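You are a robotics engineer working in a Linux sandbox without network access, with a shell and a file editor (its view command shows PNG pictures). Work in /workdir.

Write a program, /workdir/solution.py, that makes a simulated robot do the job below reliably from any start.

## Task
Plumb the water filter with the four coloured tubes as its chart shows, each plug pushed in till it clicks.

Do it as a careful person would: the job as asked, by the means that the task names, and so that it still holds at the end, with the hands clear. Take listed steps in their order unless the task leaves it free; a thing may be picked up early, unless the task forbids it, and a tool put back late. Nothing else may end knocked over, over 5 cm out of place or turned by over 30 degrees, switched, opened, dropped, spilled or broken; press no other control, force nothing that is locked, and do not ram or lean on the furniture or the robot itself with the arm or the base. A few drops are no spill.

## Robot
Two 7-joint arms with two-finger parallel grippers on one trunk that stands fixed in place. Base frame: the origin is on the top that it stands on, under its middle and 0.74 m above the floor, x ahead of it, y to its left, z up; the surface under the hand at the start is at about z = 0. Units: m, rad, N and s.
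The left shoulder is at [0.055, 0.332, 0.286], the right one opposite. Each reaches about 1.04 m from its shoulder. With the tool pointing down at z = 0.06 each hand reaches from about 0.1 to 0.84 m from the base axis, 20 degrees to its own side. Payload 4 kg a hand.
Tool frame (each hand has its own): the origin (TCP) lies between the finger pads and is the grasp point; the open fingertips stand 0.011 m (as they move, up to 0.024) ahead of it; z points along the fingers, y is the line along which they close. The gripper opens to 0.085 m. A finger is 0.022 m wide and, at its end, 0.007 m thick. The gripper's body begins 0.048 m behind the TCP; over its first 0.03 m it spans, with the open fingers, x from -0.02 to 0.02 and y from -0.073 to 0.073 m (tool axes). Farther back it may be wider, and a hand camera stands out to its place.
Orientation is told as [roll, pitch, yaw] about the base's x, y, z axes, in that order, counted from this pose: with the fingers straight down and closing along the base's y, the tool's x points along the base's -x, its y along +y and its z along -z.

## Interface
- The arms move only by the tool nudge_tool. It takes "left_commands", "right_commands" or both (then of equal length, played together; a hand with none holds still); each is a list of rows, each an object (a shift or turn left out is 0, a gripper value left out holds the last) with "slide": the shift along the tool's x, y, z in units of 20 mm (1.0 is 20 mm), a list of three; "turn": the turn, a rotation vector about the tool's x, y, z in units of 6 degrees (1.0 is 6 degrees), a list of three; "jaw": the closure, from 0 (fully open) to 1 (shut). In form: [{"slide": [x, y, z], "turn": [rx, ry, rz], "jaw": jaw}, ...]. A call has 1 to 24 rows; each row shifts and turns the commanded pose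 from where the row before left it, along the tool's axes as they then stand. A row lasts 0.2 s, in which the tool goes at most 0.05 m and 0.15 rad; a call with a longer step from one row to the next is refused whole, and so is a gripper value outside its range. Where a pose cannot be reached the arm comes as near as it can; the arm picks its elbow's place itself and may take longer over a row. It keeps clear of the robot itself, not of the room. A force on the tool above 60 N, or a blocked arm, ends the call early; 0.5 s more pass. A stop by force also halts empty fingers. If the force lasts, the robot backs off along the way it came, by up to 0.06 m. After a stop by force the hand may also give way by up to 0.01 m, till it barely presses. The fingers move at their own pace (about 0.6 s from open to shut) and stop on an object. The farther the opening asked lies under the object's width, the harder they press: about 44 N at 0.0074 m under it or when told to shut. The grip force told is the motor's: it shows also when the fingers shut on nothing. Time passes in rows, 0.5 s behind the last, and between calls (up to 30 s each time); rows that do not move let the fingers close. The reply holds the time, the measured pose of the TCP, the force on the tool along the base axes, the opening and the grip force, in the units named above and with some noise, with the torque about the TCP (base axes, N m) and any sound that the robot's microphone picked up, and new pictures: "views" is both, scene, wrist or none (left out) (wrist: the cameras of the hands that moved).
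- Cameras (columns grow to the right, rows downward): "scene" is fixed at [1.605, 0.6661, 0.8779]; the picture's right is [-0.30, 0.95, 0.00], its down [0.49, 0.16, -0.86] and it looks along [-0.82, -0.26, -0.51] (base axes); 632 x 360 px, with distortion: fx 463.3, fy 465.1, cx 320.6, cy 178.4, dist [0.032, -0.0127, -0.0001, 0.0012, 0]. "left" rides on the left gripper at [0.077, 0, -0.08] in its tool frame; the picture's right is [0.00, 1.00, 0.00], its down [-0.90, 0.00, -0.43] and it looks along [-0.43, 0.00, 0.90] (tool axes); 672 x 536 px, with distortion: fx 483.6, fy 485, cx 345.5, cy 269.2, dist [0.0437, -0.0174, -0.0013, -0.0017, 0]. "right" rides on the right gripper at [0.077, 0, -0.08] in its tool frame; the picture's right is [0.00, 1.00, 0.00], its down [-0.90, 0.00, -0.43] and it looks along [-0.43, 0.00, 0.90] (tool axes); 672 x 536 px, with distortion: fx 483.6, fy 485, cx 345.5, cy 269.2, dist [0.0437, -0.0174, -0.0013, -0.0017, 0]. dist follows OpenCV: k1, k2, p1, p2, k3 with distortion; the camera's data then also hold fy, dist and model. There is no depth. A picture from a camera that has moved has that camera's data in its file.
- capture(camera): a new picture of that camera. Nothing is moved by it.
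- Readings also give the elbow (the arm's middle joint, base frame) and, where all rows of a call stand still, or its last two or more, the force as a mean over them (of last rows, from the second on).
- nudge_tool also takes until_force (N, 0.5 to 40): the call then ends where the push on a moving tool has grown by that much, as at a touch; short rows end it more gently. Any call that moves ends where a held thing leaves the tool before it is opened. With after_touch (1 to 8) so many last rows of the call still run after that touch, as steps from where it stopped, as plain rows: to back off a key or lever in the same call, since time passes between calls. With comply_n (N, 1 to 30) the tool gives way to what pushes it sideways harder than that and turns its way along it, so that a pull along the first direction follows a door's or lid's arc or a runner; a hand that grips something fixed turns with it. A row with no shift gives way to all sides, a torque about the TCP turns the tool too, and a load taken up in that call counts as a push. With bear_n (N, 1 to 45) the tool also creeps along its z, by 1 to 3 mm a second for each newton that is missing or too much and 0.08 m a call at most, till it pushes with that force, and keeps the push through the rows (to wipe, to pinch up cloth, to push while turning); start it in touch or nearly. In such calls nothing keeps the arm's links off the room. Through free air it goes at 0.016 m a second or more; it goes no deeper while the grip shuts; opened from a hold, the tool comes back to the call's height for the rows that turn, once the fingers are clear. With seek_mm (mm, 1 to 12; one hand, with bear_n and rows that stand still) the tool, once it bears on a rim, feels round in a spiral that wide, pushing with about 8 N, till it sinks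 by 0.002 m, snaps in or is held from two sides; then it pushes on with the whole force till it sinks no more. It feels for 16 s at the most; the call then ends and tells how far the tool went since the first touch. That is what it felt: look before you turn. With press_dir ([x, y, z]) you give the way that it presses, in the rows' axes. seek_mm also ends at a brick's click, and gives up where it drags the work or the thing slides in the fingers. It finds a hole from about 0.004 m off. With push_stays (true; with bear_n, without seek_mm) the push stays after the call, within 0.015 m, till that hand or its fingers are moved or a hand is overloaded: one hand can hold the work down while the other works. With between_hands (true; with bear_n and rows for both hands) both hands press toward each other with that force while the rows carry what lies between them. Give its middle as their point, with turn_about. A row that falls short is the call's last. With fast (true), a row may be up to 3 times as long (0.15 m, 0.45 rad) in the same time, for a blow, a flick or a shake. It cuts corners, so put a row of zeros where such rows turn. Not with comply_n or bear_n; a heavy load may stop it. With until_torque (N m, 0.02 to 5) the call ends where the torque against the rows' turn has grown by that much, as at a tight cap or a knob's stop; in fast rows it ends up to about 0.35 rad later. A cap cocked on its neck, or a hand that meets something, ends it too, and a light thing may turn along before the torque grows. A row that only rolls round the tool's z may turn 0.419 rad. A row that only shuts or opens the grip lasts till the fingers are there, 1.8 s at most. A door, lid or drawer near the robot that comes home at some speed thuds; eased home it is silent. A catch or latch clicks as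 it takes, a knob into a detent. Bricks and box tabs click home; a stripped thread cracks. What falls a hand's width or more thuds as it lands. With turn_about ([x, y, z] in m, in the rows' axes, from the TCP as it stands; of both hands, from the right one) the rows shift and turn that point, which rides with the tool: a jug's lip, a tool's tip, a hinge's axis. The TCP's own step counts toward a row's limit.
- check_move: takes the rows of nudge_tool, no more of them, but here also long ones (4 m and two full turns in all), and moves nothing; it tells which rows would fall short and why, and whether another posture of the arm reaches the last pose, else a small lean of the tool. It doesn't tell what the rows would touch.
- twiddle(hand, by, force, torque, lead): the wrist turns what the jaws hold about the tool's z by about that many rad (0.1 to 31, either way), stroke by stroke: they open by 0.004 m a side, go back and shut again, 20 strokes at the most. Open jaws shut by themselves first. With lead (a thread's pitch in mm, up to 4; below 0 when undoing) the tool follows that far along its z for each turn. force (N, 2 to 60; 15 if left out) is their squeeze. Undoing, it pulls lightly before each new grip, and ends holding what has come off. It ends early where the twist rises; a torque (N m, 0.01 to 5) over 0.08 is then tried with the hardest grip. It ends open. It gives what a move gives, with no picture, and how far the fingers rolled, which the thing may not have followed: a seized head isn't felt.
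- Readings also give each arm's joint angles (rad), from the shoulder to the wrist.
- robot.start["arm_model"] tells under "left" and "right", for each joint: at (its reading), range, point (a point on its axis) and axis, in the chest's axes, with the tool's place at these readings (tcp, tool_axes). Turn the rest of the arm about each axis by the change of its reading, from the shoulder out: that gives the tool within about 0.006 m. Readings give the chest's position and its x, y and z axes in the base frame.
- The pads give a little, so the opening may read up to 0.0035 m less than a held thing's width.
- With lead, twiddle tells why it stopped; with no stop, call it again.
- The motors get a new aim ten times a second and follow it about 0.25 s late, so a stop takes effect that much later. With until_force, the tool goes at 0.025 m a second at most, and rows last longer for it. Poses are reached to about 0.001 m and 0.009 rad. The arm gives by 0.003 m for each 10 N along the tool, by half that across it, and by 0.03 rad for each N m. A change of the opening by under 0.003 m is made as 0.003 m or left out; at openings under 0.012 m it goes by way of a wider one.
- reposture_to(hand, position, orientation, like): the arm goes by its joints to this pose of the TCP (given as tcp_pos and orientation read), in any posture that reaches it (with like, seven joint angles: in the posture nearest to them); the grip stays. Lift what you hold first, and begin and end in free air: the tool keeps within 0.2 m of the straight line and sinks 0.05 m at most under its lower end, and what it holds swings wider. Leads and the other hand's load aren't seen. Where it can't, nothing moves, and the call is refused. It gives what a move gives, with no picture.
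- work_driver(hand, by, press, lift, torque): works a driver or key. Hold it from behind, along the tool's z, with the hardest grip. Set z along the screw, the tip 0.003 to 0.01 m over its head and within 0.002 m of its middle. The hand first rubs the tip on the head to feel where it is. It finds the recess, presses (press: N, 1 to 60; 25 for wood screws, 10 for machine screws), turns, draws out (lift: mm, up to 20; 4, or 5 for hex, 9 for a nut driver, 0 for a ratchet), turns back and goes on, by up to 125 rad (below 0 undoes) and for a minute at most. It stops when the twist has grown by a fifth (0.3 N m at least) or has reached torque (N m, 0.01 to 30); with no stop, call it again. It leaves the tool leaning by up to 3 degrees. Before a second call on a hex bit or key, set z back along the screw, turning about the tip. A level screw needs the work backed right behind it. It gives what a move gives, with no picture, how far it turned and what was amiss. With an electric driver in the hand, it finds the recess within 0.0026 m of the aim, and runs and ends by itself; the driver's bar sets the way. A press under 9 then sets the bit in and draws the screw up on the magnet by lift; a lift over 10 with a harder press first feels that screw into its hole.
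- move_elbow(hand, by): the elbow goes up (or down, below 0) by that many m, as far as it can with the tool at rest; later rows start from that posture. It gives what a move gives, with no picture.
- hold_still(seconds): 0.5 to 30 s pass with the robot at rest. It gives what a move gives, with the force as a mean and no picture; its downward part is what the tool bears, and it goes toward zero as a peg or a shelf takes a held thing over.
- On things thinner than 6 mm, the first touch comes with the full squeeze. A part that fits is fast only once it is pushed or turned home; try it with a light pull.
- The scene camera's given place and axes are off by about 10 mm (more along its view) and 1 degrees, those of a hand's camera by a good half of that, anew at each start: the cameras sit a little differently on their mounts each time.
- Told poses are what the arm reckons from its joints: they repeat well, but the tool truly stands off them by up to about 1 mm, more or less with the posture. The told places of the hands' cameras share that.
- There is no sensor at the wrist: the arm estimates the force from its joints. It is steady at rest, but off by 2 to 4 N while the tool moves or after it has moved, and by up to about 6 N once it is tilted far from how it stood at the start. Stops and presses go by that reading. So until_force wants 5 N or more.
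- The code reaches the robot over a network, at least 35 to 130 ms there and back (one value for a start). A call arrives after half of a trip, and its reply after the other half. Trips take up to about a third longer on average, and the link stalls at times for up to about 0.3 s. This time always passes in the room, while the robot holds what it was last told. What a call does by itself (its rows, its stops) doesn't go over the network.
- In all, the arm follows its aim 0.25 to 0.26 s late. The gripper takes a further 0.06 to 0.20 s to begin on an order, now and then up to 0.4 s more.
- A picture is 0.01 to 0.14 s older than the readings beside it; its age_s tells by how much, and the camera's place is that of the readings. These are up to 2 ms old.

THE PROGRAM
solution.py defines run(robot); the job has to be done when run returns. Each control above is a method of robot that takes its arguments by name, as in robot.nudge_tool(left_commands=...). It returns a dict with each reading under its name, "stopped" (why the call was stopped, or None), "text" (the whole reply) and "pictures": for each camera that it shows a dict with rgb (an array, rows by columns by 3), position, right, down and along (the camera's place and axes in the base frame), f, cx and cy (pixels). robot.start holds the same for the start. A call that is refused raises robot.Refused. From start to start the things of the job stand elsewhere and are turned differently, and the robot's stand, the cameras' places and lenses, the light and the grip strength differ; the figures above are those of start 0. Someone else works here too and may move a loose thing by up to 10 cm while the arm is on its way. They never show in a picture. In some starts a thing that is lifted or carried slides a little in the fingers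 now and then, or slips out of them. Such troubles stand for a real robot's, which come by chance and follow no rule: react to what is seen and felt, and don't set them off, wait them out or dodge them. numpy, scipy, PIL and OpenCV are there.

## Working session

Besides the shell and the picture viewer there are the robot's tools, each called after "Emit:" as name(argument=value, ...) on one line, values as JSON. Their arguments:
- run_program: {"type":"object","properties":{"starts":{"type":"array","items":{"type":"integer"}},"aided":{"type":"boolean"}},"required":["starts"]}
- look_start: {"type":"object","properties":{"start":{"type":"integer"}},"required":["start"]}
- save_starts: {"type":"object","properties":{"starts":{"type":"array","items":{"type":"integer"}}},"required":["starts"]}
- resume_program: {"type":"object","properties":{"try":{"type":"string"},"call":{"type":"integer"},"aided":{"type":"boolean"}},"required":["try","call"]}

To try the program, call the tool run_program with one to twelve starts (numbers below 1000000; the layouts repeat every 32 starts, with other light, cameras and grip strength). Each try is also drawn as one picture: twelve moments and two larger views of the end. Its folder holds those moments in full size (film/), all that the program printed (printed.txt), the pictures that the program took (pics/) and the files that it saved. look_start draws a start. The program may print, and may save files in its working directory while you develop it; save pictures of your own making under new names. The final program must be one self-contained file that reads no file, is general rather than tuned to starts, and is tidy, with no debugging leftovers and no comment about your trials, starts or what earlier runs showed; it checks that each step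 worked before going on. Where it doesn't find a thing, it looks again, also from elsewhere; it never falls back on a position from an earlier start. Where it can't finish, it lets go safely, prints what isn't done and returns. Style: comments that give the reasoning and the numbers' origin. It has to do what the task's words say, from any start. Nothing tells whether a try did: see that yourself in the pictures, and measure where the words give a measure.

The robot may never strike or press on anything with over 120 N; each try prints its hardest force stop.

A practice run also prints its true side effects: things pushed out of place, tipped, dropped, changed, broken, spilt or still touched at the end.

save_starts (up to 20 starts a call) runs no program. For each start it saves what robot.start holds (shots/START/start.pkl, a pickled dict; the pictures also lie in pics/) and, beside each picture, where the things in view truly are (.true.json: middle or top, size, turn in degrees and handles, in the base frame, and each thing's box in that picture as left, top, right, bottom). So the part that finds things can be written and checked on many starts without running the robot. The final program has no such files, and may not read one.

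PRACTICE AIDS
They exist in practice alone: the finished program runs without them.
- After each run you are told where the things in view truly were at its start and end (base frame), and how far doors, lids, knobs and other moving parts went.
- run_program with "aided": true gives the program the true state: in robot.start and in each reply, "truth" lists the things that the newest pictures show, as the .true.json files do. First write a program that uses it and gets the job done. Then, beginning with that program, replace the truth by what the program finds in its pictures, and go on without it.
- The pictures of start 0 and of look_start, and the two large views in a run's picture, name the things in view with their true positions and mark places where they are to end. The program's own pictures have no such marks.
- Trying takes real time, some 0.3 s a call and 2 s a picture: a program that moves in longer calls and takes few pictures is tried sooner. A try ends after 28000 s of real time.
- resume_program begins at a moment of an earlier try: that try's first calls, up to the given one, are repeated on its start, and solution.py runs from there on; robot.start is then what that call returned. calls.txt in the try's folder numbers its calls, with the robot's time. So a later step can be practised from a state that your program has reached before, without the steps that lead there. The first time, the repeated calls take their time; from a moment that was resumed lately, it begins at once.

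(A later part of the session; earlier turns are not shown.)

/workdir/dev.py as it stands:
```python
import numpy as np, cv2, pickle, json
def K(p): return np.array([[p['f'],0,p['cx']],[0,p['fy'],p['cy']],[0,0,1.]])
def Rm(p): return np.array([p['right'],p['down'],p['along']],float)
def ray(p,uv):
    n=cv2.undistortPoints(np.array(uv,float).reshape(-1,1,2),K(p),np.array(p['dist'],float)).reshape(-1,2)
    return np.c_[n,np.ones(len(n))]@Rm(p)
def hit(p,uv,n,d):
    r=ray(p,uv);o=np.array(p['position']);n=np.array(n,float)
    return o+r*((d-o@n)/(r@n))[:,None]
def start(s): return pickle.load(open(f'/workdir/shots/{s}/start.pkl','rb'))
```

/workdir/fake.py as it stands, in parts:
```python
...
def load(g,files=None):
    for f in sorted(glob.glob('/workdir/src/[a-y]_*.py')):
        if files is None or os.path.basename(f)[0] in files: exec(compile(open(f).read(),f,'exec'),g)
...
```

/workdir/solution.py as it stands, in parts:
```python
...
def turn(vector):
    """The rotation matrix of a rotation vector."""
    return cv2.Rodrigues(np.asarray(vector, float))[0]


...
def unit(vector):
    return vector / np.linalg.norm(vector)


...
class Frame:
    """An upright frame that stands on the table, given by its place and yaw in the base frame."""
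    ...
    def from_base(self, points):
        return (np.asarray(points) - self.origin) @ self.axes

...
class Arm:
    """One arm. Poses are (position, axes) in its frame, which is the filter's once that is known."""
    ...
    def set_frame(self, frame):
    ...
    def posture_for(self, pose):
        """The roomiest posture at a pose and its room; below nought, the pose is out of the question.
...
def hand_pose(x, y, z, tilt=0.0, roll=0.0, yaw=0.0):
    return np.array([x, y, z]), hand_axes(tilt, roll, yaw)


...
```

Emit:
run_program(starts=[438,439,440,441,442,443,444,445,446,447])

```text
start 438: the program ran to its end; ended at 668 s after 381 calls; force stops 0; side effects: none; picture: runs/066_start438/film.png
truly, at the start (base frame, m): red tube middle [0.44, -0.665, 0.006]; red tube plug middle [0.473, -0.547, 0.008], turned -35.0 degrees; red tube plug middle [0.551, -0.61, 0.008], turned -45.0 degrees; yellow tube middle [0.275, -0.418, 0.004]; yellow tube plug middle [0.331, -0.312, 0.008], turned -47.0 degrees; yellow tube plug middle [0.385, -0.371, 0.008], turned -47.0 degrees; green tube middle [0.504, -0.641, 0.004]; green tube plug middle [0.608, -0.581, 0.008], turned -80.0 degrees; green tube plug middle [0.623, -0.659, 0.008], turned -79.0 degrees; blue tube middle [0.342, -0.563, 0.004]; blue tube plug middle [0.397, -0.457, 0.008], turned -47.0 degrees; blue tube plug middle [0.452, -0.515, 0.008], turned -47.0 degrees
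truly, at the end (base frame, m): red tube middle [0.378, -0.445, 0.026]; red tube plug middle [0.385, -0.304, 0.04], turned -44.0 degrees; red tube plug middle [0.519, -0.437, 0.04], turned -45.0 degrees; yellow tube middle [0.42, -0.488, 0.022]; yellow tube plug middle [0.434, -0.353, 0.04], turned -45.0 degrees; yellow tube plug middle [0.555, -0.474, 0.04], turned -45.0 degrees; green tube middle [0.462, -0.53, 0.028]; green tube plug middle [0.471, -0.389, 0.04], turned -45.0 degrees; green tube plug middle [0.603, -0.522, 0.04], turned -45.0 degrees; blue tube middle [0.587, -0.662, 0.023]; blue tube plug middle [0.64, -0.559, 0.04], turned -45.0 degrees; blue tube plug middle [0.689, -0.608, 0.04], turned -45.0 degrees
All eight plugs have clicked and are home.

start 439: the program ran to its end; ended at 557 s after 335 calls; force stops 0; side effects: none; picture: runs/066_start439/film.png
truly, at the start (base frame, m): red tube middle [0.721, 0.38, 0.006]; red tube plug middle [0.609, 0.416, 0.008], turned 52.0 degrees; red tube plug middle [0.649, 0.474, 0.008], turned 57.0 degrees; yellow tube middle [0.472, 0.195, 0.004]; yellow tube plug middle [0.392, 0.284, 0.008], turned 22.0 degrees; yellow tube plug middle [0.466, 0.314, 0.008], turned 22.0 degrees; green tube middle [0.766, 0.436, 0.006]; green tube plug middle [0.718, 0.551, 0.008], turned 7.0 degrees; green tube plug middle [0.802, 0.548, 0.008], turned 3.0 degrees; blue tube middle [0.677, 0.344, 0.006]; blue tube plug middle [0.57, 0.401, 0.008], turned 44.0 degrees; blue tube plug middle [0.631, 0.452, 0.008], turned 43.0 degrees
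truly, at the end (base frame, m): red tube middle [0.512, 0.314, 0.024]; red tube plug middle [0.375, 0.314, 0.04], turned 46.0 degrees; red tube plug middle [0.508, 0.448, 0.04], turned 45.0 degrees; yellow tube middle [0.526, 0.34, 0.031]; yellow tube plug middle [0.423, 0.363, 0.04], turned 44.0 degrees; yellow tube plug middle [0.545, 0.484, 0.04], turned 44.0 degrees; green tube middle [0.584, 0.382, 0.031]; green tube plug middle [0.46, 0.4, 0.04], turned 46.0 degrees; green tube plug middle [0.593, 0.533, 0.04], turned 44.0 degrees; blue tube middle [0.732, 0.516, 0.023]; blue tube plug middle [0.629, 0.569, 0.04], turned 44.0 degrees; blue tube plug middle [0.678, 0.618, 0.04], turned 45.0 degrees
All eight plugs have clicked and are home.

start 440: the program ran to its end; ended at 642 s after 372 calls; force stops 0; side effects: none; picture: runs/066_start440/film.png
truly, at the start (base frame, m): red tube middle [0.669, 0.272, 0.006]; red tube plug middle [0.581, 0.347, 0.008], turned 30.0 degrees; red tube plug middle [0.631, 0.384, 0.008], turned 37.0 degrees; yellow tube middle [0.461, 0.155, 0.004]; yellow tube plug middle [0.384, 0.246, 0.008], turned 20.0 degrees; yellow tube plug middle [0.459, 0.274, 0.008], turned 20.0 degrees; green tube middle [0.828, 0.543, 0.004]; green tube plug middle [0.709, 0.548, 0.008], turned 68.0 degrees; green tube plug middle [0.739, 0.622, 0.008], turned 68.0 degrees; blue tube middle [0.601, 0.323, 0.004]; blue tube plug middle [0.483, 0.336, 0.008], turned 62.0 degrees; blue tube plug middle [0.516, 0.409, 0.008], turned 64.0 degrees
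truly, at the end (base frame, m): red tube middle [0.516, 0.308, 0.029]; red tube plug middle [0.508, 0.448, 0.04], turned -136.0 degrees; red tube plug middle [0.374, 0.314, 0.04], turned -134.0 degrees; yellow tube middle [0.56, 0.35, 0.025]; yellow tube plug middle [0.423, 0.363, 0.04], turned 45.0 degrees; yellow tube plug middle [0.545, 0.485, 0.04], turned 45.0 degrees; green tube middle [0.597, 0.389, 0.025]; green tube plug middle [0.46, 0.4, 0.04], turned 45.0 degrees; green tube plug middle [0.593, 0.533, 0.04], turned 45.0 degrees; blue tube middle [0.733, 0.516, 0.023]; blue tube plug middle [0.63, 0.57, 0.04], turned 44.0 degrees; blue tube plug middle [0.678, 0.618, 0.04], turned 44.0 degrees
All eight plugs have clicked and are home.

start 441: the program ran to its end; ended at 745 s after 456 calls; force stops 0; side effects: none; picture: runs/066_start441/film.png
truly, at the start (base frame, m): red tube middle [0.436, -0.609, 0.006]; red tube plug middle [0.503, -0.529, 0.01], turned 153.0 degrees; red tube plug middle [0.535, -0.561, 0.008], turned 104.0 degrees; yellow tube middle [0.272, -0.442, 0.004]; yellow tube plug middle [0.318, -0.333, 0.008], turned -42.0 degrees; yellow tube plug middle [0.377, -0.385, 0.008], turned -43.0 degrees; green tube middle [0.544, -0.689, 0.004]; green tube plug middle [0.641, -0.618, 0.008], turned -73.0 degrees; green tube plug middle [0.664, -0.695, 0.008], turned -73.0 degrees; blue tube middle [0.366, -0.497, 0.004]; blue tube plug middle [0.446, -0.404, 0.008], turned -58.0 degrees; blue tube plug middle [0.48, -0.476, 0.008], turned -59.0 degrees
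truly, at the end (base frame, m): red tube middle [0.378, -0.445, 0.029]; red tube plug middle [0.518, -0.437, 0.04], turned 134.0 degrees; red tube plug middle [0.385, -0.304, 0.04], turned 136.0 degrees; yellow tube middle [0.42, -0.488, 0.022]; yellow tube plug middle [0.434, -0.353, 0.04], turned -45.0 degrees; yellow tube plug middle [0.555, -0.474, 0.04], turned -45.0 degrees; green tube middle [0.462, -0.53, 0.029]; green tube plug middle [0.471, -0.389, 0.04], turned -44.0 degrees; green tube plug middle [0.603, -0.522, 0.04], turned -46.0 degrees; blue tube middle [0.587, -0.663, 0.023]; blue tube plug middle [0.64, -0.559, 0.04], turned -45.0 degrees; blue tube plug middle [0.689, -0.608, 0.04], turned -45.0 degrees
All eight plugs have clicked and are home.

start 442: the program ran to its end; ended at 691 s after 407 calls; force stops 0; side effects: none; picture: runs/066_start442/film.png
truly, at the start (base frame, m): red tube middle [0.432, -0.719, 0.004]; red tube plug middle [0.449, -0.6, 0.008], turned -28.0 degrees; red tube plug middle [0.52, -0.637, 0.008], turned -28.0 degrees; yellow tube middle [0.228, -0.522, 0.004]; yellow tube plug middle [0.258, -0.406, 0.008], turned -34.0 degrees; yellow tube plug middle [0.324, -0.452, 0.008], turned -34.0 degrees; green tube middle [0.602, -0.782, 0.004]; green tube plug middle [0.617, -0.663, 0.008], turned -27.0 degrees; green tube plug middle [0.689, -0.699, 0.008], turned -27.0 degrees; blue tube middle [0.34, -0.563, 0.004]; blue tube plug middle [0.389, -0.454, 0.008], turned -44.0 degrees; blue tube plug middle [0.447, -0.51, 0.008], turned -44.0 degrees
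truly, at the end (base frame, m): red tube middle [0.343, -0.479, 0.022]; red tube plug middle [0.35, -0.339, 0.04], turned -45.0 degrees; red tube plug middle [0.483, -0.473, 0.04], turned -45.0 degrees; yellow tube middle [0.384, -0.524, 0.024]; yellow tube plug middle [0.398, -0.388, 0.04], turned -45.0 degrees; yellow tube plug middle [0.52, -0.509, 0.04], turned -45.0 degrees; green tube middle [0.427, -0.565, 0.026]; green tube plug middle [0.435, -0.425, 0.04], turned -45.0 degrees; green tube plug middle [0.568, -0.558, 0.04], turned -45.0 degrees; blue tube middle [0.552, -0.699, 0.023]; blue tube plug middle [0.604, -0.595, 0.04], turned -45.0 degrees; blue tube plug middle [0.654, -0.643, 0.04], turned -45.0 degrees
All eight plugs have clicked and are home.

start 443: the program ran to its end; ended at 820 s after 489 calls; force stops 0; side effects: none; picture: runs/066_start443/film.png
truly, at the start (base frame, m): red tube middle [0.721, 0.398, 0.004]; red tube plug middle [0.61, 0.442, 0.008], turned 49.0 degrees; red tube plug middle [0.662, 0.502, 0.008], turned 49.0 degrees; yellow tube middle [0.65, 0.219, 0.005]; yellow tube plug middle [0.528, 0.245, 0.008], turned 57.0 degrees; yellow tube plug middle [0.594, 0.331, 0.008], turned 46.0 degrees; green tube middle [0.775, 0.49, 0.004]; green tube plug middle [0.669, 0.545, 0.008], turned 43.0 degrees; green tube plug middle [0.727, 0.6, 0.008], turned 43.0 degrees; blue tube middle [0.603, 0.329, 0.004]; blue tube plug middle [0.486, 0.353, 0.008], turned 58.0 degrees; blue tube plug middle [0.527, 0.422, 0.008], turned 59.0 degrees
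truly, at the end (base frame, m): red tube middle [0.515, 0.308, 0.022]; red tube plug middle [0.375, 0.314, 0.04], turned 45.0 degrees; red tube plug middle [0.508, 0.448, 0.04], turned 45.0 degrees; yellow tube middle [0.558, 0.349, 0.022]; yellow tube plug middle [0.423, 0.363, 0.04], turned 45.0 degrees; yellow tube plug middle [0.545, 0.485, 0.04], turned 45.0 degrees; green tube middle [0.599, 0.391, 0.026]; green tube plug middle [0.46, 0.4, 0.04], turned 45.0 degrees; green tube plug middle [0.593, 0.533, 0.04], turned 44.0 degrees; blue tube middle [0.733, 0.517, 0.023]; blue tube plug middle [0.63, 0.57, 0.04], turned 45.0 degrees; blue tube plug middle [0.678, 0.618, 0.04], turned 45.0 degrees
Setback: no room for the fingers on the tube
Setback: no room for the fingers on the tube
Setback: no room for the fingers on the tube
Setback: no room for the fingers on the tube
Setback: no room for the fingers on the tube
Setback: no room for the fingers on the tube
Setback: no room for the fingers on the tube
All eight plugs have clicked and are home.

start 444: the program ran to its end; ended at 668 s after 378 calls; force stops 0; side effects: none; picture: runs/066_start444/film.png
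truly, at the start (base frame, m): red tube middle [0.755, 0.437, 0.004]; red tube plug middle [0.635, 0.423, 0.008], turned 78.0 degrees; red tube plug middle [0.653, 0.492, 0.008], turned 83.0 degrees; yellow tube middle [0.549, 0.253, 0.004]; yellow tube plug middle [0.429, 0.239, 0.008], turned 78.0 degrees; yellow tube plug middle [0.449, 0.315, 0.008], turned 79.0 degrees; green tube middle [0.847, 0.559, 0.007]; green tube plug middle [0.745, 0.609, 0.008], turned -104.0 degrees; green tube plug middle [0.771, 0.628, 0.01], turned -146.0 degrees; blue tube middle [0.667, 0.274, 0.006]; blue tube plug middle [0.564, 0.321, 0.008], turned 44.0 degrees; blue tube plug middle [0.6, 0.376, 0.008], turned 50.0 degrees
truly, at the end (base frame, m): red tube middle [0.514, 0.307, 0.022]; red tube plug middle [0.374, 0.314, 0.04], turned 45.0 degrees; red tube plug middle [0.508, 0.448, 0.04], turned 44.0 degrees; yellow tube middle [0.559, 0.349, 0.024]; yellow tube plug middle [0.423, 0.363, 0.04], turned 45.0 degrees; yellow tube plug middle [0.545, 0.485, 0.04], turned 44.0 degrees; green tube middle [0.6, 0.391, 0.027]; green tube plug middle [0.46, 0.4, 0.04], turned 45.0 degrees; green tube plug middle [0.593, 0.533, 0.04], turned 45.0 degrees; blue tube middle [0.733, 0.516, 0.023]; blue tube plug middle [0.63, 0.569, 0.04], turned 44.0 degrees; blue tube plug middle [0.678, 0.618, 0.04], turned 45.0 degrees
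All eight plugs have clicked and are home.

start 445: the program ran to its end; ended at 777 s after 479 calls; force stops 0; side effects: none; picture: runs/066_start445/film.png
truly, at the start (base frame, m): red tube middle [0.401, -0.67, 0.004]; red tube plug middle [0.461, -0.567, 0.008], turned -50.0 degrees; red tube plug middle [0.513, -0.628, 0.008], turned -49.0 degrees; yellow tube middle [0.256, -0.463, 0.004]; yellow tube plug middle [0.299, -0.352, 0.008], turned -41.0 degrees; yellow tube plug middle [0.36, -0.404, 0.008], turned -40.0 degrees; green tube middle [0.519, -0.785, 0.004]; green tube plug middle [0.555, -0.67, 0.008], turned -37.0 degrees; green tube plug middle [0.619, -0.718, 0.008], turned -37.0 degrees; blue tube middle [0.306, -0.563, 0.004]; blue tube plug middle [0.375, -0.465, 0.008], turned -55.0 degrees; blue tube plug middle [0.421, -0.53, 0.008], turned -55.0 degrees
truly, at the end (base frame, m): red tube middle [0.343, -0.479, 0.022]; red tube plug middle [0.35, -0.339, 0.04], turned -45.0 degrees; red tube plug middle [0.483, -0.473, 0.04], turned -45.0 degrees; yellow tube middle [0.384, -0.524, 0.023]; yellow tube plug middle [0.398, -0.388, 0.04], turned -44.0 degrees; yellow tube plug middle [0.52, -0.509, 0.04], turned -45.0 degrees; green tube middle [0.427, -0.565, 0.026]; green tube plug middle [0.435, -0.425, 0.04], turned -45.0 degrees; green tube plug middle [0.568, -0.558, 0.04], turned -45.0 degrees; blue tube middle [0.552, -0.698, 0.023]; blue tube plug middle [0.605, -0.594, 0.04], turned -45.0 degrees; blue tube plug middle [0.654, -0.643, 0.04], turned -45.0 degrees
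All eight plugs have clicked and are home.

start 446: the program ran to its end; ended at 713 s after 415 calls; force stops 0; side effects: none; picture: runs/066_start446/film.png
truly, at the start (base frame, m): red tube middle [0.724, 0.439, 0.004]; red tube plug middle [0.606, 0.423, 0.008], turned 78.0 degrees; red tube plug middle [0.623, 0.502, 0.008], turned 78.0 degrees; yellow tube middle [0.505, 0.133, 0.004]; yellow tube plug middle [0.428, 0.225, 0.008], turned 20.0 degrees; yellow tube plug middle [0.503, 0.252, 0.008], turned 20.0 degrees; green tube middle [0.825, 0.572, 0.004]; green tube plug middle [0.707, 0.554, 0.008], turned 80.0 degrees; green tube plug middle [0.721, 0.632, 0.008], turned 80.0 degrees; blue tube middle [0.588, 0.331, 0.004]; blue tube plug middle [0.469, 0.346, 0.008], turned 63.0 degrees; blue tube plug middle [0.505, 0.417, 0.008], turned 63.0 degrees
truly, at the end (base frame, m): red tube middle [0.514, 0.308, 0.022]; red tube plug middle [0.374, 0.314, 0.04], turned 45.0 degrees; red tube plug middle [0.508, 0.448, 0.04], turned 44.0 degrees; yellow tube middle [0.56, 0.349, 0.027]; yellow tube plug middle [0.423, 0.363, 0.04], turned 46.0 degrees; yellow tube plug middle [0.545, 0.485, 0.04], turned 44.0 degrees; green tube middle [0.6, 0.392, 0.024]; green tube plug middle [0.46, 0.4, 0.04], turned 45.0 degrees; green tube plug middle [0.593, 0.533, 0.04], turned 44.0 degrees; blue tube middle [0.733, 0.516, 0.023]; blue tube plug middle [0.63, 0.57, 0.04], turned 45.0 degrees; blue tube plug middle [0.678, 0.618, 0.04], turned 45.0 degrees
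All eight plugs have clicked and are home.

start 447: the program ran to its end; ended at 680 s after 391 calls; force stops 0; side effects: none; picture: runs/066_start447/film.png
truly, at the start (base frame, m): red tube middle [0.701, 0.425, 0.004]; red tube plug middle [0.582, 0.438, 0.008], turned 65.0 degrees; red tube plug middle [0.617, 0.51, 0.008], turned 65.0 degrees; yellow tube middle [0.557, 0.194, 0.005]; yellow tube plug middle [0.484, 0.29, 0.008], turned 17.0 degrees; yellow tube plug middle [0.574, 0.316, 0.008], turned 11.0 degrees; green tube middle [0.871, 0.492, 0.004]; green tube plug middle [0.754, 0.466, 0.008], turned 83.0 degrees; green tube plug middle [0.764, 0.545, 0.008], turned 83.0 degrees; blue tube middle [0.587, 0.303, 0.004]; blue tube plug middle [0.483, 0.362, 0.008], turned 41.0 degrees; blue tube plug middle [0.543, 0.415, 0.008], turned 41.0 degrees
truly, at the end (base frame, m): red tube middle [0.514, 0.305, 0.026]; red tube plug middle [0.375, 0.314, 0.04], turned 46.0 degrees; red tube plug middle [0.508, 0.448, 0.04], turned 44.0 degrees; yellow tube middle [0.558, 0.348, 0.022]; yellow tube plug middle [0.423, 0.363, 0.04], turned 45.0 degrees; yellow tube plug middle [0.545, 0.485, 0.04], turned 44.0 degrees; green tube middle [0.601, 0.391, 0.029]; green tube plug middle [0.46, 0.4, 0.04], turned 45.0 degrees; green tube plug middle [0.593, 0.533, 0.04], turned 44.0 degrees; blue tube middle [0.709, 0.501, 0.029]; blue tube plug middle [0.63, 0.57, 0.04], turned 44.0 degrees; blue tube plug middle [0.678, 0.618, 0.04], turned 44.0 degrees
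All eight plugs have clicked and are home.
```

```bash
cd /workdir && python3 - <<'E'
import glob,cv2,numpy as np
rows=[]
for t in ('065_start433','066_start439','065_start431'):
    fs=sorted(glob.glob(f'runs/{t}/pics/*.png'), key=lambda f:int(f.split('/')[-1].split('_')[0]))[-5:]
    rows.append(np.hstack([cv2.resize(cv2.imread(f),None,fx=.6,fy=.6,interpolation=cv2.INTER_AREA) for f in fs]))
cv2.imwrite('v/b.png',np.vstack(rows))
E
cat t_sheet.py | head -30; grep -h "CAL" runs/056_start341/log.txt runs/056_start337/log.txt | tail -2
```

```text
import sys,glob,json,numpy as np,cv2
d=glob.glob('runs/*'+sys.argv[1])[-1]
fx,fy,yaw=map(float,sys.argv[2:5]); t0,t1=map(float,sys.argv[5:7])
R=np.array([[np.cos(yaw),-np.sin(yaw),0],[np.sin(yaw),np.cos(yaw),0],[0,0,1]])
pics=[p for p in sorted(glob.glob(d+'/pics/*.json'),key=lambda p:int(p.split('/')[-1].split('_')[0])) if '/000_' not in p]
calls=[l.split() for l in open(d+'/calls.txt')]
caps=[c for c in calls if c[3]=='capture']
print(len(pics),len(caps))
out=[]
for p,c in zip(pics,caps):
    j=json.load(open(p)); right,down,along=(np.array(j[n]) for n in('right','down','along'))
    x=-0.9*down-0.43*along; z=-0.43*down+0.9*along
    tcp=(np.array(j['position'])-0.077*x+0.08*z-(fx,fy,0))@R
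    zz=z@R
    if tcp[2]>0.2 and abs(tcp[0]-0.18)<0.028 and abs(tcp[1]+0.11)<0.045 and abs(zz[1])<0.08 and t0<=float(c[1])<=t1:
        im=cv2.imread(p[:-5]+'.png')[100:536][::-1,::-1].copy()
        im=cv2.resize(im,(400,260),interpolation=cv2.INTER_AREA)
        cv2.putText(im,'#%s t%.0f'%(c[0],float(c[1])),(5,252),0,0.7,(0,0,0),2); out.append(im)
print(len(out))
out=out[::int(sys.argv[7])]; n=5
while len(out)%n: out.append(out[0]*0)
cv2.imwrite('v/a.png',np.vstack([np.hstack(out[i:i+n]) for i in range(0,len(out),n)]))
CAL 0.52081 0.47263 5.49137 0.00763 0.00234 -0.00065 0.00445 -0.01268 -0.00411 0.149
CAL 0.5208 0.47255 5.49664 0.00679 0.00289 -0.00069 0.00627 -0.00991 -0.00828 0.14
```

View /workdir/v/b.png

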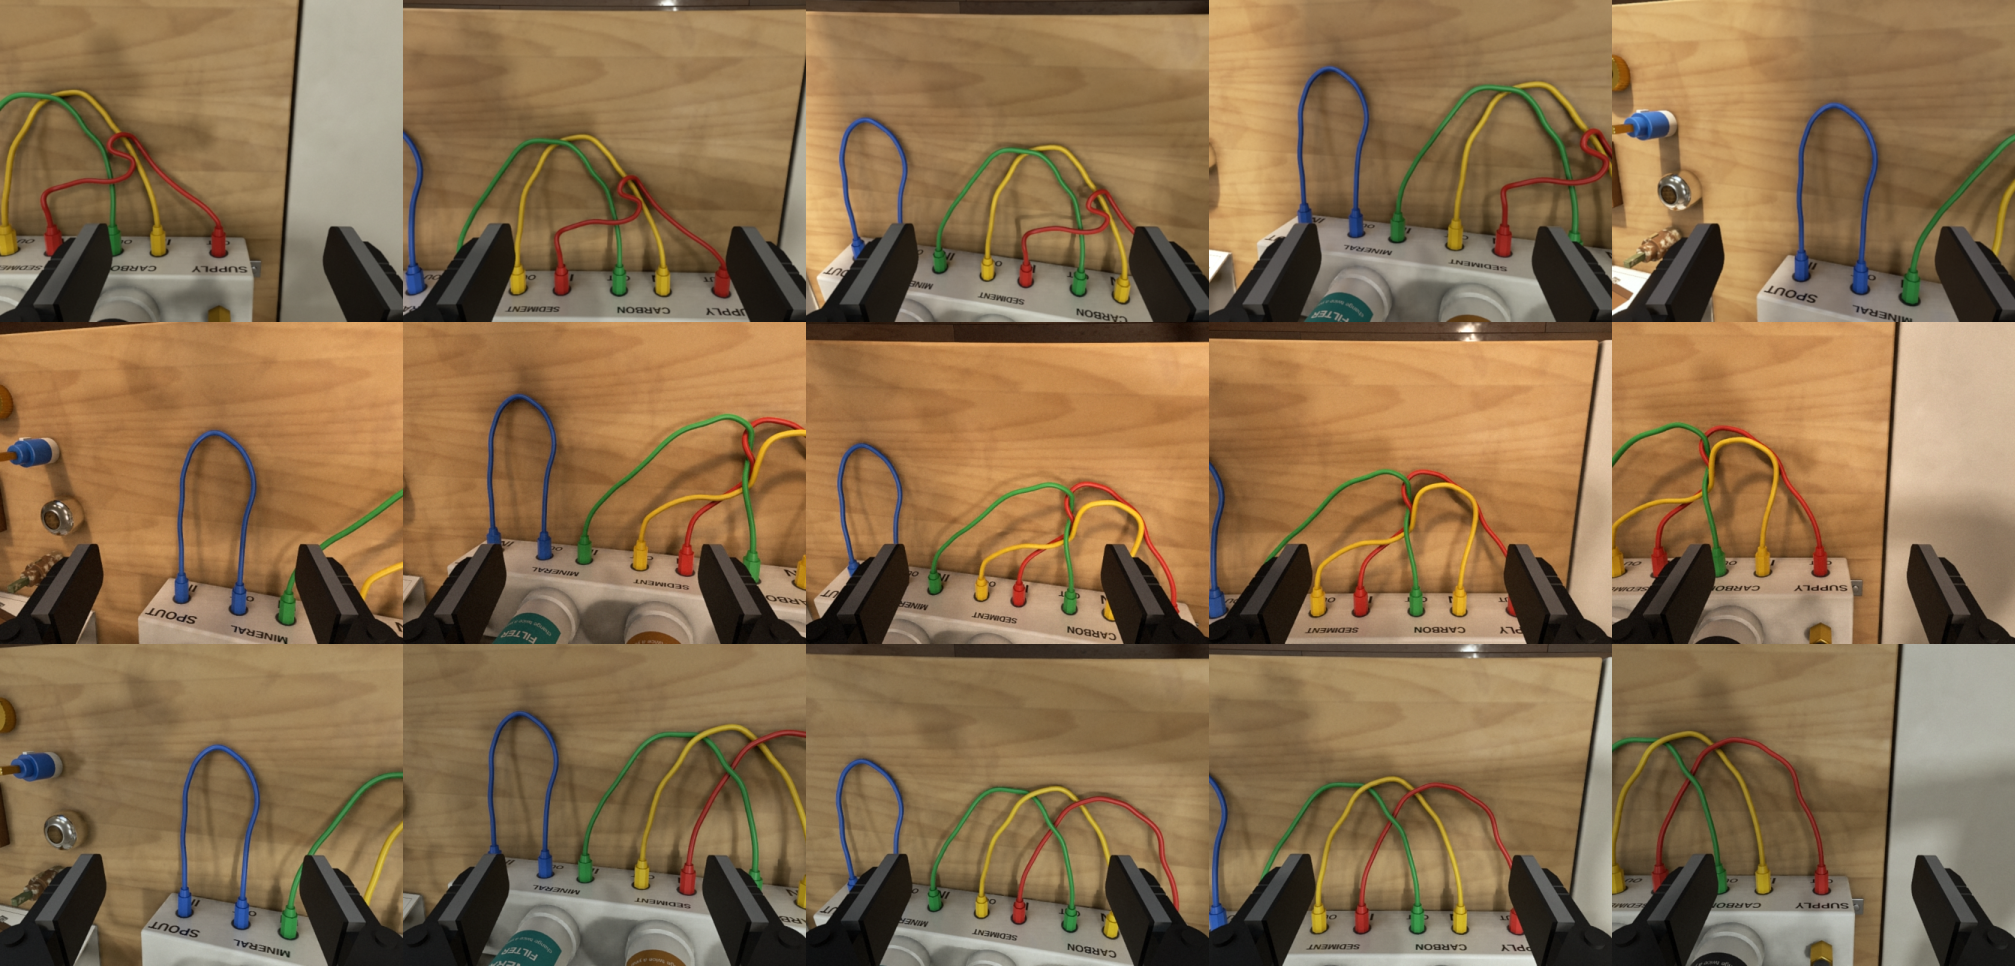

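```bash
cd /workdir && python3 - <<'E'
import glob,json,numpy as np,cv2
d='runs/065_start433'
fx,fy,yaw=0.5208,0.4726,5.494
R=np.array([[np.cos(yaw),-np.sin(yaw),0],[np.sin(yaw),np.cos(yaw),0],[0,0,1]])
pics=[p for p in sorted(glob.glob(d+'/pics/*.json'),key=lambda p:int(p.split('/')[-1].split('_')[0])) if '/000_' not in p]
calls=[l.split() for l in open(d+'/calls.txt')]
caps=[c for c in calls if c[3]=='capture']
line=[]
for p,c in zip(pics,caps):
    j=json.load(open(p)); right,down,along=(np.array(j[n]) for n in('right','down','along'))
    x=-0.9*down-0.43*along; z=-0.43*down+0.9*along
    tcp=(np.array(j['position'])-0.077*x+0.08*z-(fx,fy,0))@R
    if float(c[1])>60:
        if tcp[2]>0.19: line.append('S')
        else: line.append('\n#%s t%s %s %s '%(c[0],c[1],p.split('/')[-1][:3],(tcp*1000).round().astype(int).tolist()))
print(''.join(line))
E
python3 t_sheet.py 065_start433 0.5208 0.4726 5.494 0 2000 1
```

```text
#42 t61.2 052 [112, -30, 90] 
#44 t63.1 054 [92, -120, 90] SSSSSS
#61 t94.9 075 [87, 52, 92] 
#68 t113.3 084 [53, 207, 58] SSSSS
#98 t159.9 119 [106, 47, 94] 
#107 t178.8 130 [52, 144, 58] SSSSS
#133 t219.4 160 [239, 94, 93] SSSSS
#156 t265.5 186 [195, -136, 92] 
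#163 t285.9 194 [54, 26, 58] SSSSS
#190 t328.0 223 [164, -138, 91] 
#197 t343.5 231 [55, -145, 58] SSSSS
#220 t378.8 256 [121, 61, 93] 
#223 t382.6 259 [135, 96, 93] SSSSS
#248 t428.0 286 [60, 55, 92] 
#255 t447.0 294 [54, -94, 61] SSSSS
#278 t480.9 318 [157, 74, 94] SSSSS
#300 t515.5 341 [123, 95, 92] 
#307 t529.8 349 [54, 94, 58] SSSSS
#332 t565.3 375 [109, 48, 91] 
#336 t569.7 379 [103, 54, 94] SSSSS
#358 t610.6 403 [62, -20, 92] 
#366 t632.9 411 [54, -215, 56] SSSSS
#389 t663.4 435 [111, 37, 94] SSSSS
#414 t697.2 461 [95, 37, 93] SSSSS
#441 t735.8 489 [103, 50, 94] SSSSS
#466 t770.9 515 [110, 41, 92] SSSSS
#491 t806.7 541 [105, 47, 92] SSSSS
#516 t845.0 567 [142, -50, 93] SSSSS
#563 t928.5 615 [251, -184, 93] 
#571 t951.4 624 [54, -26, 63] SSSSS
#597 t990.6 651 [37, -215, 95] SSSSS
#625 t1029.7 679 [37, -214, 93] SSSSS
144 144
21
```

View /workdir/v/a.png

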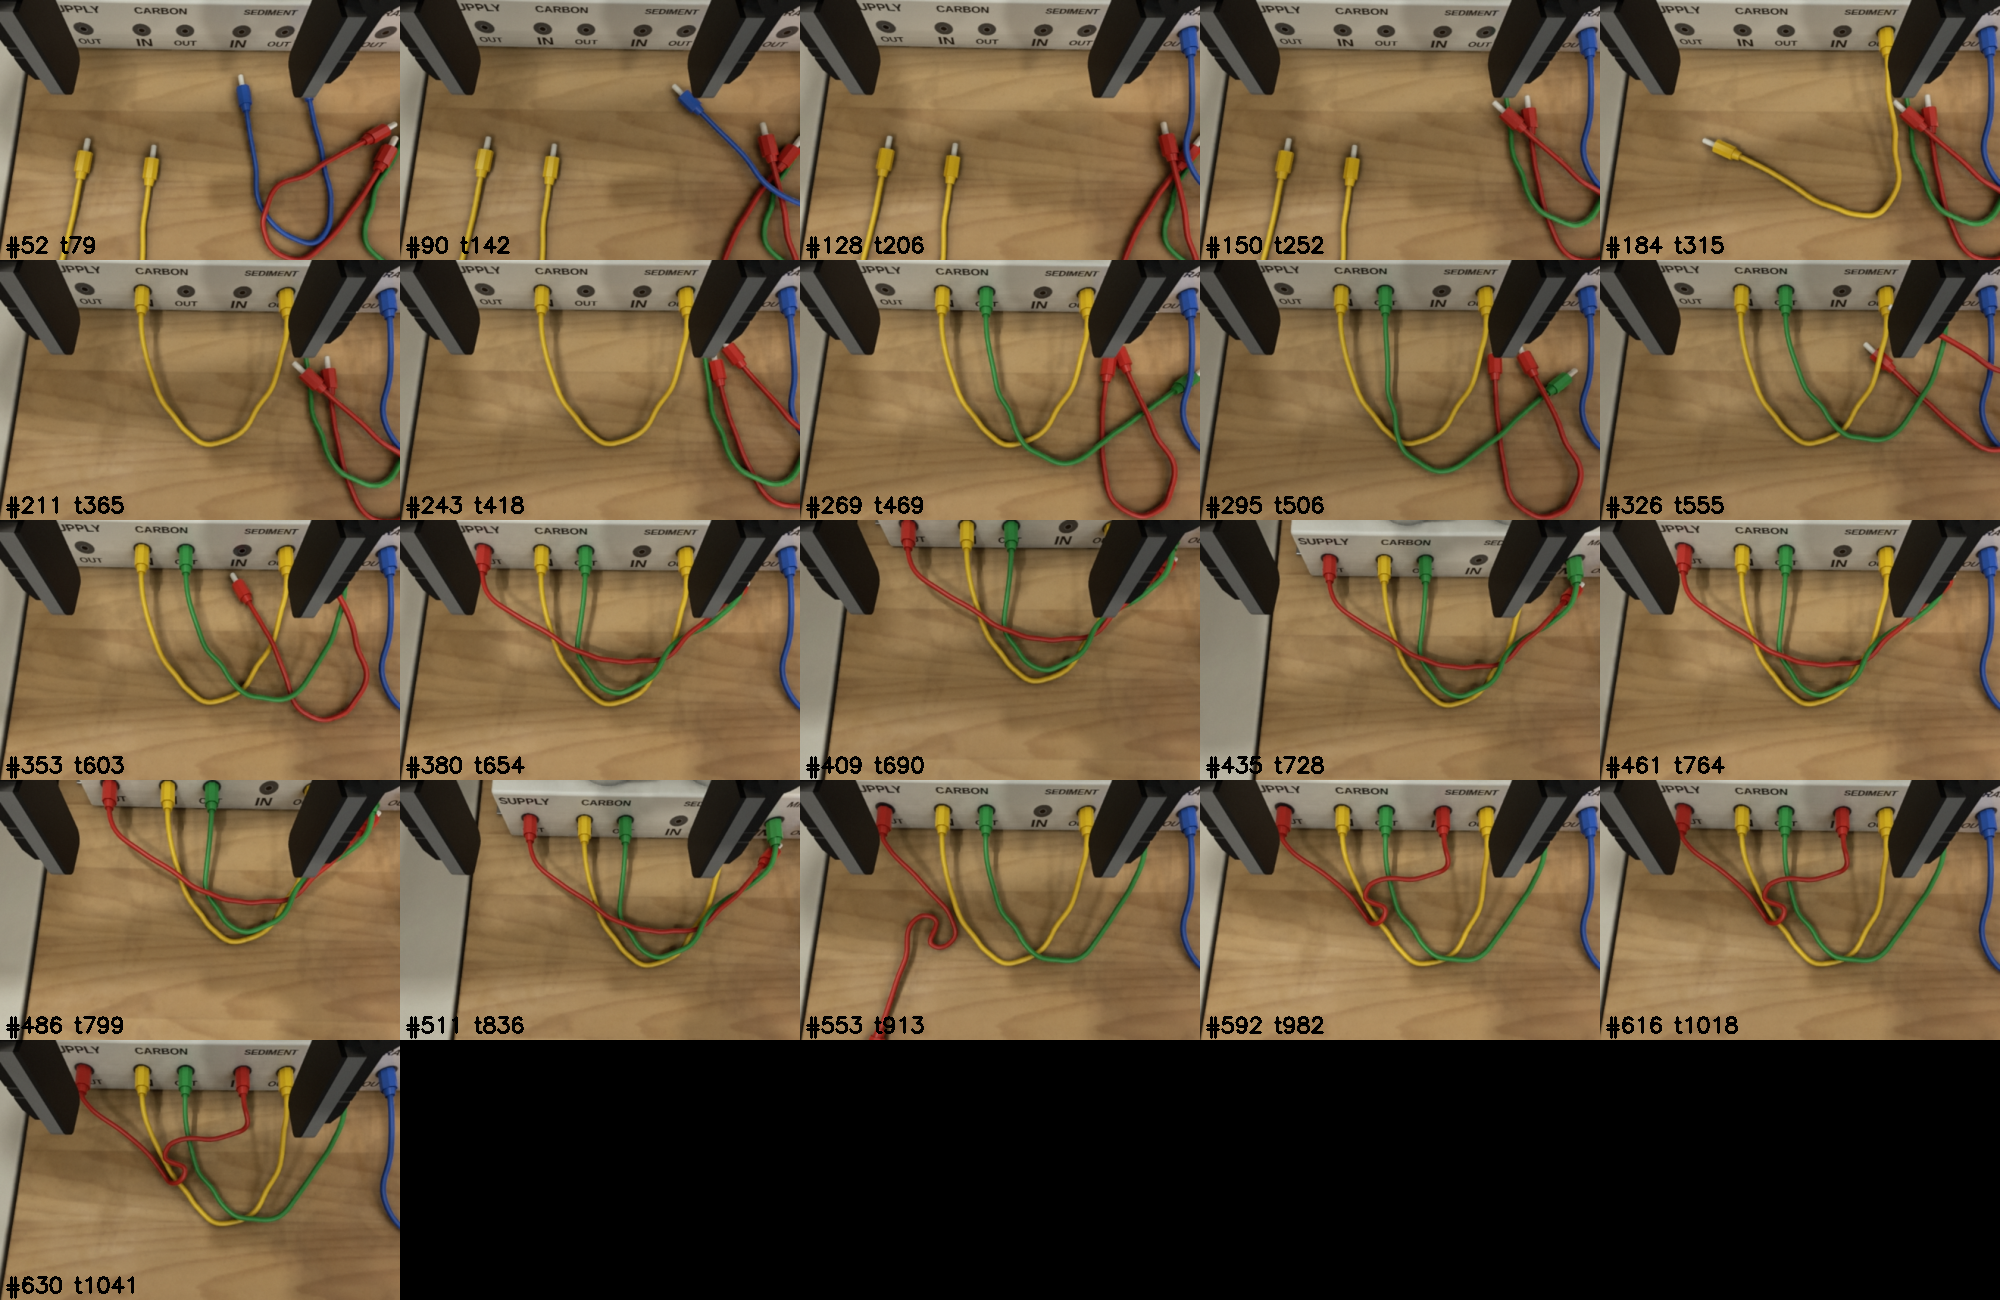

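```bash
cd /workdir && awk '($1>=511 && $1<=556)||($1>=592&&$1<=626){printf "%s:%s:%s ", $1,$2,substr($4,1,3)}' runs/065_start433/calls.txt; echo; ls runs/065_start433/film; python3 - <<'E'
import glob,cv2,numpy as np
d='runs/065_start433/pics/'
fs=[f for f in sorted(glob.glob(d+'*.png')) if 567<=int(f.split('/')[-1][:3])<=615 or int(f.split('/')[-1][:3]) in (651,679)]
print([f.split('/')[-1][:3] for f in fs])
ims=[cv2.resize(cv2.imread(f)[::-1,::-1],None,fx=.55,fy=.55,interpolation=cv2.INTER_AREA) for f in fs]
while len(ims)%5: ims.append(ims[0]*0)
cv2.imwrite('v/b.png',np.vstack([np.hstack(ims[i:i+5]) for i in range(0,len(ims),5)]))
E
```

```text
511:836.1:cap 512:837.8:nud 513:837.8:cap 514:841.5:nud 515:844.9:nud 516:845.0:cap 517:851.2:nud 518:852.2:nud 519:855.2:nud 520:856.4:nud 521:857.2:nud 522:860.1:rep 523:861.7:rep 524:863.3:rep 525:864.9:rep 526:866.6:rep 527:868.2:rep 528:869.9:rep 529:871.4:rep 530:873.1:rep 531:874.7:rep 532:876.3:rep 533:877.9:rep 534:879.5:rep 535:881.2:rep 536:882.8:rep 537:884.4:rep 538:886.0:rep 539:887.6:rep 540:889.3:rep 541:890.1:nud 542:892.0:nud 543:893.2:nud 544:894.5:nud 545:895.5:nud 546:898.4:nud 547:900.1:nud 548:908.9:nud 549:909.7:nud 550:910.9:nud 551:911.0:cap 552:912.7:nud 553:912.8:cap 554:914.1:nud 555:914.2:cap 556:915.8:nud 592:982.0:cap 593:983.7:nud 594:983.8:cap 595:988.0:nud 596:990.5:nud 597:990.6:cap 598:991.7:nud 599:994.1:nud 600:995.1:nud 601:995.9:nud 602:996.9:nud 603:997.9:nud 604:998.9:nud 605:999.7:nud 606:1000.7:nud 607:1001.6:nud 608:1002.6:nud 609:1003.8:nud 610:1005.0:nud 611:1007.0:nud 612:1014.7:nud 613:1016.0:nud 614:1016.0:cap 615:1018.4:nud 616:1018.5:cap 617:1019.7:nud 618:1019.8:cap 619:1021.4:nud 620:1021.5:cap 621:1022.9:nud 622:1023.0:cap 623:1025.7:nud 624:1029.6:nud 625:1029.7:cap 626:1037.7:nud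 
00_0s.png
01_31s.png
02_69s.png
03_118s.png
04_172s.png
05_245s.png
06_352s.png
07_491s.png
08_683s.png
09_801s.png
10_938s.png
11_1047s.png
['567', '603', '605', '607', '609', '611', '615', '651', '679']
```

View /workdir/v/b.png

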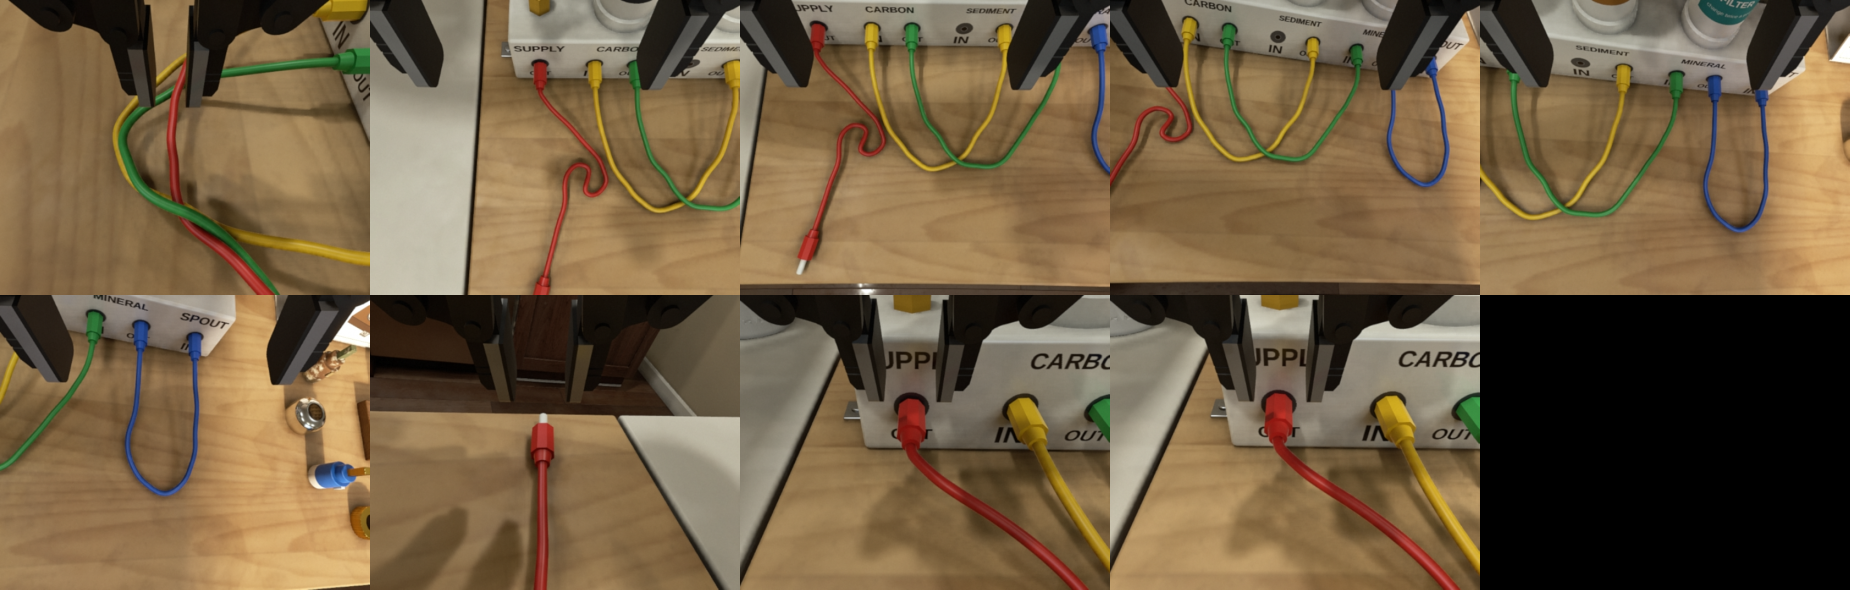

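```bash
cd /workdir && python3 - <<'E'
import glob,itertools
n=0
for d in sorted(glob.glob('runs/05[2-6]_*')+glob.glob('runs/06[0-2]_*')+glob.glob('runs/06[4-6]_*')):
    calls=[l.split() for l in open(d+'/calls.txt') if l[0].isdigit()]
    n+=1
    i=0
    for k,g in itertools.groupby(calls,key=lambda c:c[3]):
        g=list(g)
        if k=='reposture_to' and len(g)>=9 and float(g[0][1])>75:
            before=[c[3][:3] for c in calls[max(0,i-7):i]]
            print(d[5:],g[0][0],g[0][1],len(g),' '.join(before))
        i+=len(g)
print(n)
E
```

```text
052_start264 286 517.3 9 nud nud nud nud nud nud cap
052_start268 119 204.9 9 nud nud nud nud nud nud nud
054_start314 151 260.6 9 nud nud nud nud nud nud nud
055_start333337 449 732.8 9 cap nud cap rep nud cap nud
055_start333337 478 787.6 9 nud nud nud nud nud nud cap
055_start90517 100 164.7 9 nud nud nud nud nud nud nud
055_start90517 688 1134.3 9 rep nud cap rep nud cap nud
055_start90517 733 1201.8 9 nud cap rep rep nud cap nud
055_start90517 778 1265.5 9 nud cap rep rep nud cap nud
056_start126 320 556.5 11 cap nud cap nud rep nud cap
056_start341 105 163.3 9 nud nud nud nud nud nud nud
056_start90517 100 161.7 9 nud nud nud nud nud nud nud
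056_start90517 468 789.3 9 nud nud nud nud nud nud nud
056_start90517 558 938.2 9 nud cap nud nud nud nud nud
060_start360 290 494.3 9 nud nud nud nud nud nud cap
061_start364 107 180.5 9 nud nud nud nud nud nud nud
061_start365 223 406.4 9 cap nud cap nud nud cap nud
061_start373 102 175.8 9 nud nud nud nud nud nud nud
062_start377 529 854.3 10 nud rep nud nud nud nud nud
062_start378 142 234.1 9 nud nud nud nud nud nud nud
062_start414 344 591.5 11 cap nud cap nud rep nud cap
065_start428 115 195.7 9 nud nud nud nud nud nud nud
065_start433 522 860.1 19 nud cap nud nud nud nud nud
065_start437 104 168.5 9 nud nud nud nud nud nud nud
066_start438 111 194.5 9 rep rep nud cap nud cap nud
066_start442 150 258.3 9 nud nud nud nud nud nud nud
124
```

```bash
cd /workdir && cat fake.py | head -30; python3 - <<'E'
import pickle,json,numpy as np
from solution import *
class R: 
    start=pickle.load(open('shots/17/start.pkl','rb'))
    class Refused(Exception): pass
arm=Arm(R,'left'); frame=Frame(0.5208,0.4726,5.494); arm.set_frame(frame)
arm.wrist_middle=arm.posture_for(hand_pose(0.1,0,0.1,20))[0][6]
print('limits',arm.limits[6],'middle',arm.wrist_middle)
j={k:np.array(v) for k,v in json.load(open('runs/065_start433/pics/567_left.json')).items()}
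x=unit(-0.9*j['down']-0.43*j['along']); z=unit(-0.43*j['down']+0.9*j['along'])
p,A=frame.from_base(j['position']-0.077*x+0.08*z),frame.axes.T@np.c_[x,np.cross(z,x),z]
print(p,A.round(2))
for shift in ((0,0,0),(0.05,-0.1,0),(0.03,-0.15,0)):
  for a in (-45,-30,-15,0,15,30,45):
    q,r=arm.posture_for((p+shift-0.05*Z,turn(np.radians(a)*Z)@A))
    print(shift,a,None if q is None else q.round(2)[[0,2,4,6]],round(r,3))
E
```

```text
# kinematic stand-in for the robot, for testing the motion planning offline
import sys,time,os,pickle,glob
import numpy as np
def load(g,files=None):
    for f in sorted(glob.glob('/workdir/src/[a-y]_*.py')):
        if files is None or os.path.basename(f)[0] in files: exec(compile(open(f).read(),f,'exec'),g)
load(globals())
def log(*a): pass
from dev import start
np.set_printoptions(precision=3,suppress=True,linewidth=200)
LOC={**pickle.load(open('/workdir/loc0.pkl','rb')),**pickle.load(open('/workdir/loc1.pkl','rb'))}
TRUE=pickle.load(open('/workdir/trueframes.pkl','rb'))
def frame_for(n): return Frame(*TRUE[n%32])
class Fake:
    class Refused(Exception): pass
    def __init__(s,n):
        s.start=start(n); s.st=dict(s.start); s.frame=frame_for(n)
        s.k={d:Arm(s,d) for d in('left','right')}; s.f={d:Arm(s,d) for d in('left','right')}
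        for a in s.f.values(): a.set_frame(s.frame)
        s.q={d:s.k[d].joints for d in s.k}; s.aim={d:s.k[d].pose for d in s.k}; s.log=[]; s.calls=0; s.reposts=0
    def reply(s):
        s.st=dict(s.st); s.calls+=1
        for d in s.k:
            p,A=s.k[d].chain(s.q[d])[0]
            s.st[d+'_tcp_pos']=list(p); s.st[d+'_orientation']=list(Rotation.from_matrix(A@TOOL_DOWN).as_euler('xyz')); s.st[d+'_joint angles']=list(s.q[d])
        return s.st
    def nudge_tool(s,left_commands=None,right_commands=None,**k):
        d='left' if left_commands else 'right'
        for r in left_commands or right_commands:
            p,A=s.aim[d]; s.aim[d]=(p+A@np.array(r.get('slide',[0,0,0]))*0.02,A@turn(np.array(r.get('turn',[0,0,0]))*np.radians(6)))
limits [-3.05433  3.05433] middle 1.2432556192553585
[ 0.14159677 -0.04975947  0.09236315] [[ 0.04  1.   -0.  ]
 [ 1.   -0.04 -0.02]
 [-0.02 -0.   -1.  ]]
(0, 0, 0) -45 [ 0.48  0.9  -0.84  0.69] 0.061
(0, 0, 0) -30 [ 0.48  0.91 -0.85  0.44] 0.062
(0, 0, 0) -15 [ 0.48  0.92 -0.87  0.19] 0.063
(0, 0, 0) 0 [ 0.48  0.93 -0.88 -0.06] 0.064
(0, 0, 0) 15 [ 0.49  0.94 -0.9  -0.3 ] 0.065
(0, 0, 0) 30 [ 0.49  0.95 -0.92 -0.55] 0.065
(0, 0, 0) 45 [ 0.5   0.97 -0.93 -0.8 ] 0.055
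(0.05, -0.1, 0) -45 [ 0.48  0.46 -0.46  0.23] 0.048
(0.05, -0.1, 0) -30 [ 0.47  0.46 -0.47 -0.03] 0.048
(0.05, -0.1, 0) -15 [ 0.47  0.46 -0.47 -0.28] 0.047
(0.05, -0.1, 0) 0 [ 0.47  0.46 -0.48 -0.53] 0.046
(0.05, -0.1, 0) 15 [ 0.47  0.46 -0.49 -0.79] 0.046
(0.05, -0.1, 0) 30 [ 0.47  0.46 -0.49 -1.04] 0.046
(0.05, -0.1, 0) 45 [ 0.47  0.46 -0.5  -1.3 ] 0.046
(0.03, -0.15, 0) -45 [ 0.56  0.45 -0.47  0.19] 0.063
(0.03, -0.15, 0) -30 [ 0.55  0.45 -0.48 -0.06] 0.062
(0.03, -0.15, 0) -15 [ 0.55  0.45 -0.48 -0.31] 0.062
(0.03, -0.15, 0) 0 [ 0.55  0.45 -0.49 -0.56] 0.061
(0.03, -0.15, 0) 15 [ 0.54  0.45 -0.5  -0.82] 0.061
(0.03, -0.15, 0) 30 [ 0.54  0.45 -0.5  -1.07] 0.061
(0.03, -0.15, 0) 45 [ 0.55  0.45 -0.51 -1.33] 0.061
```

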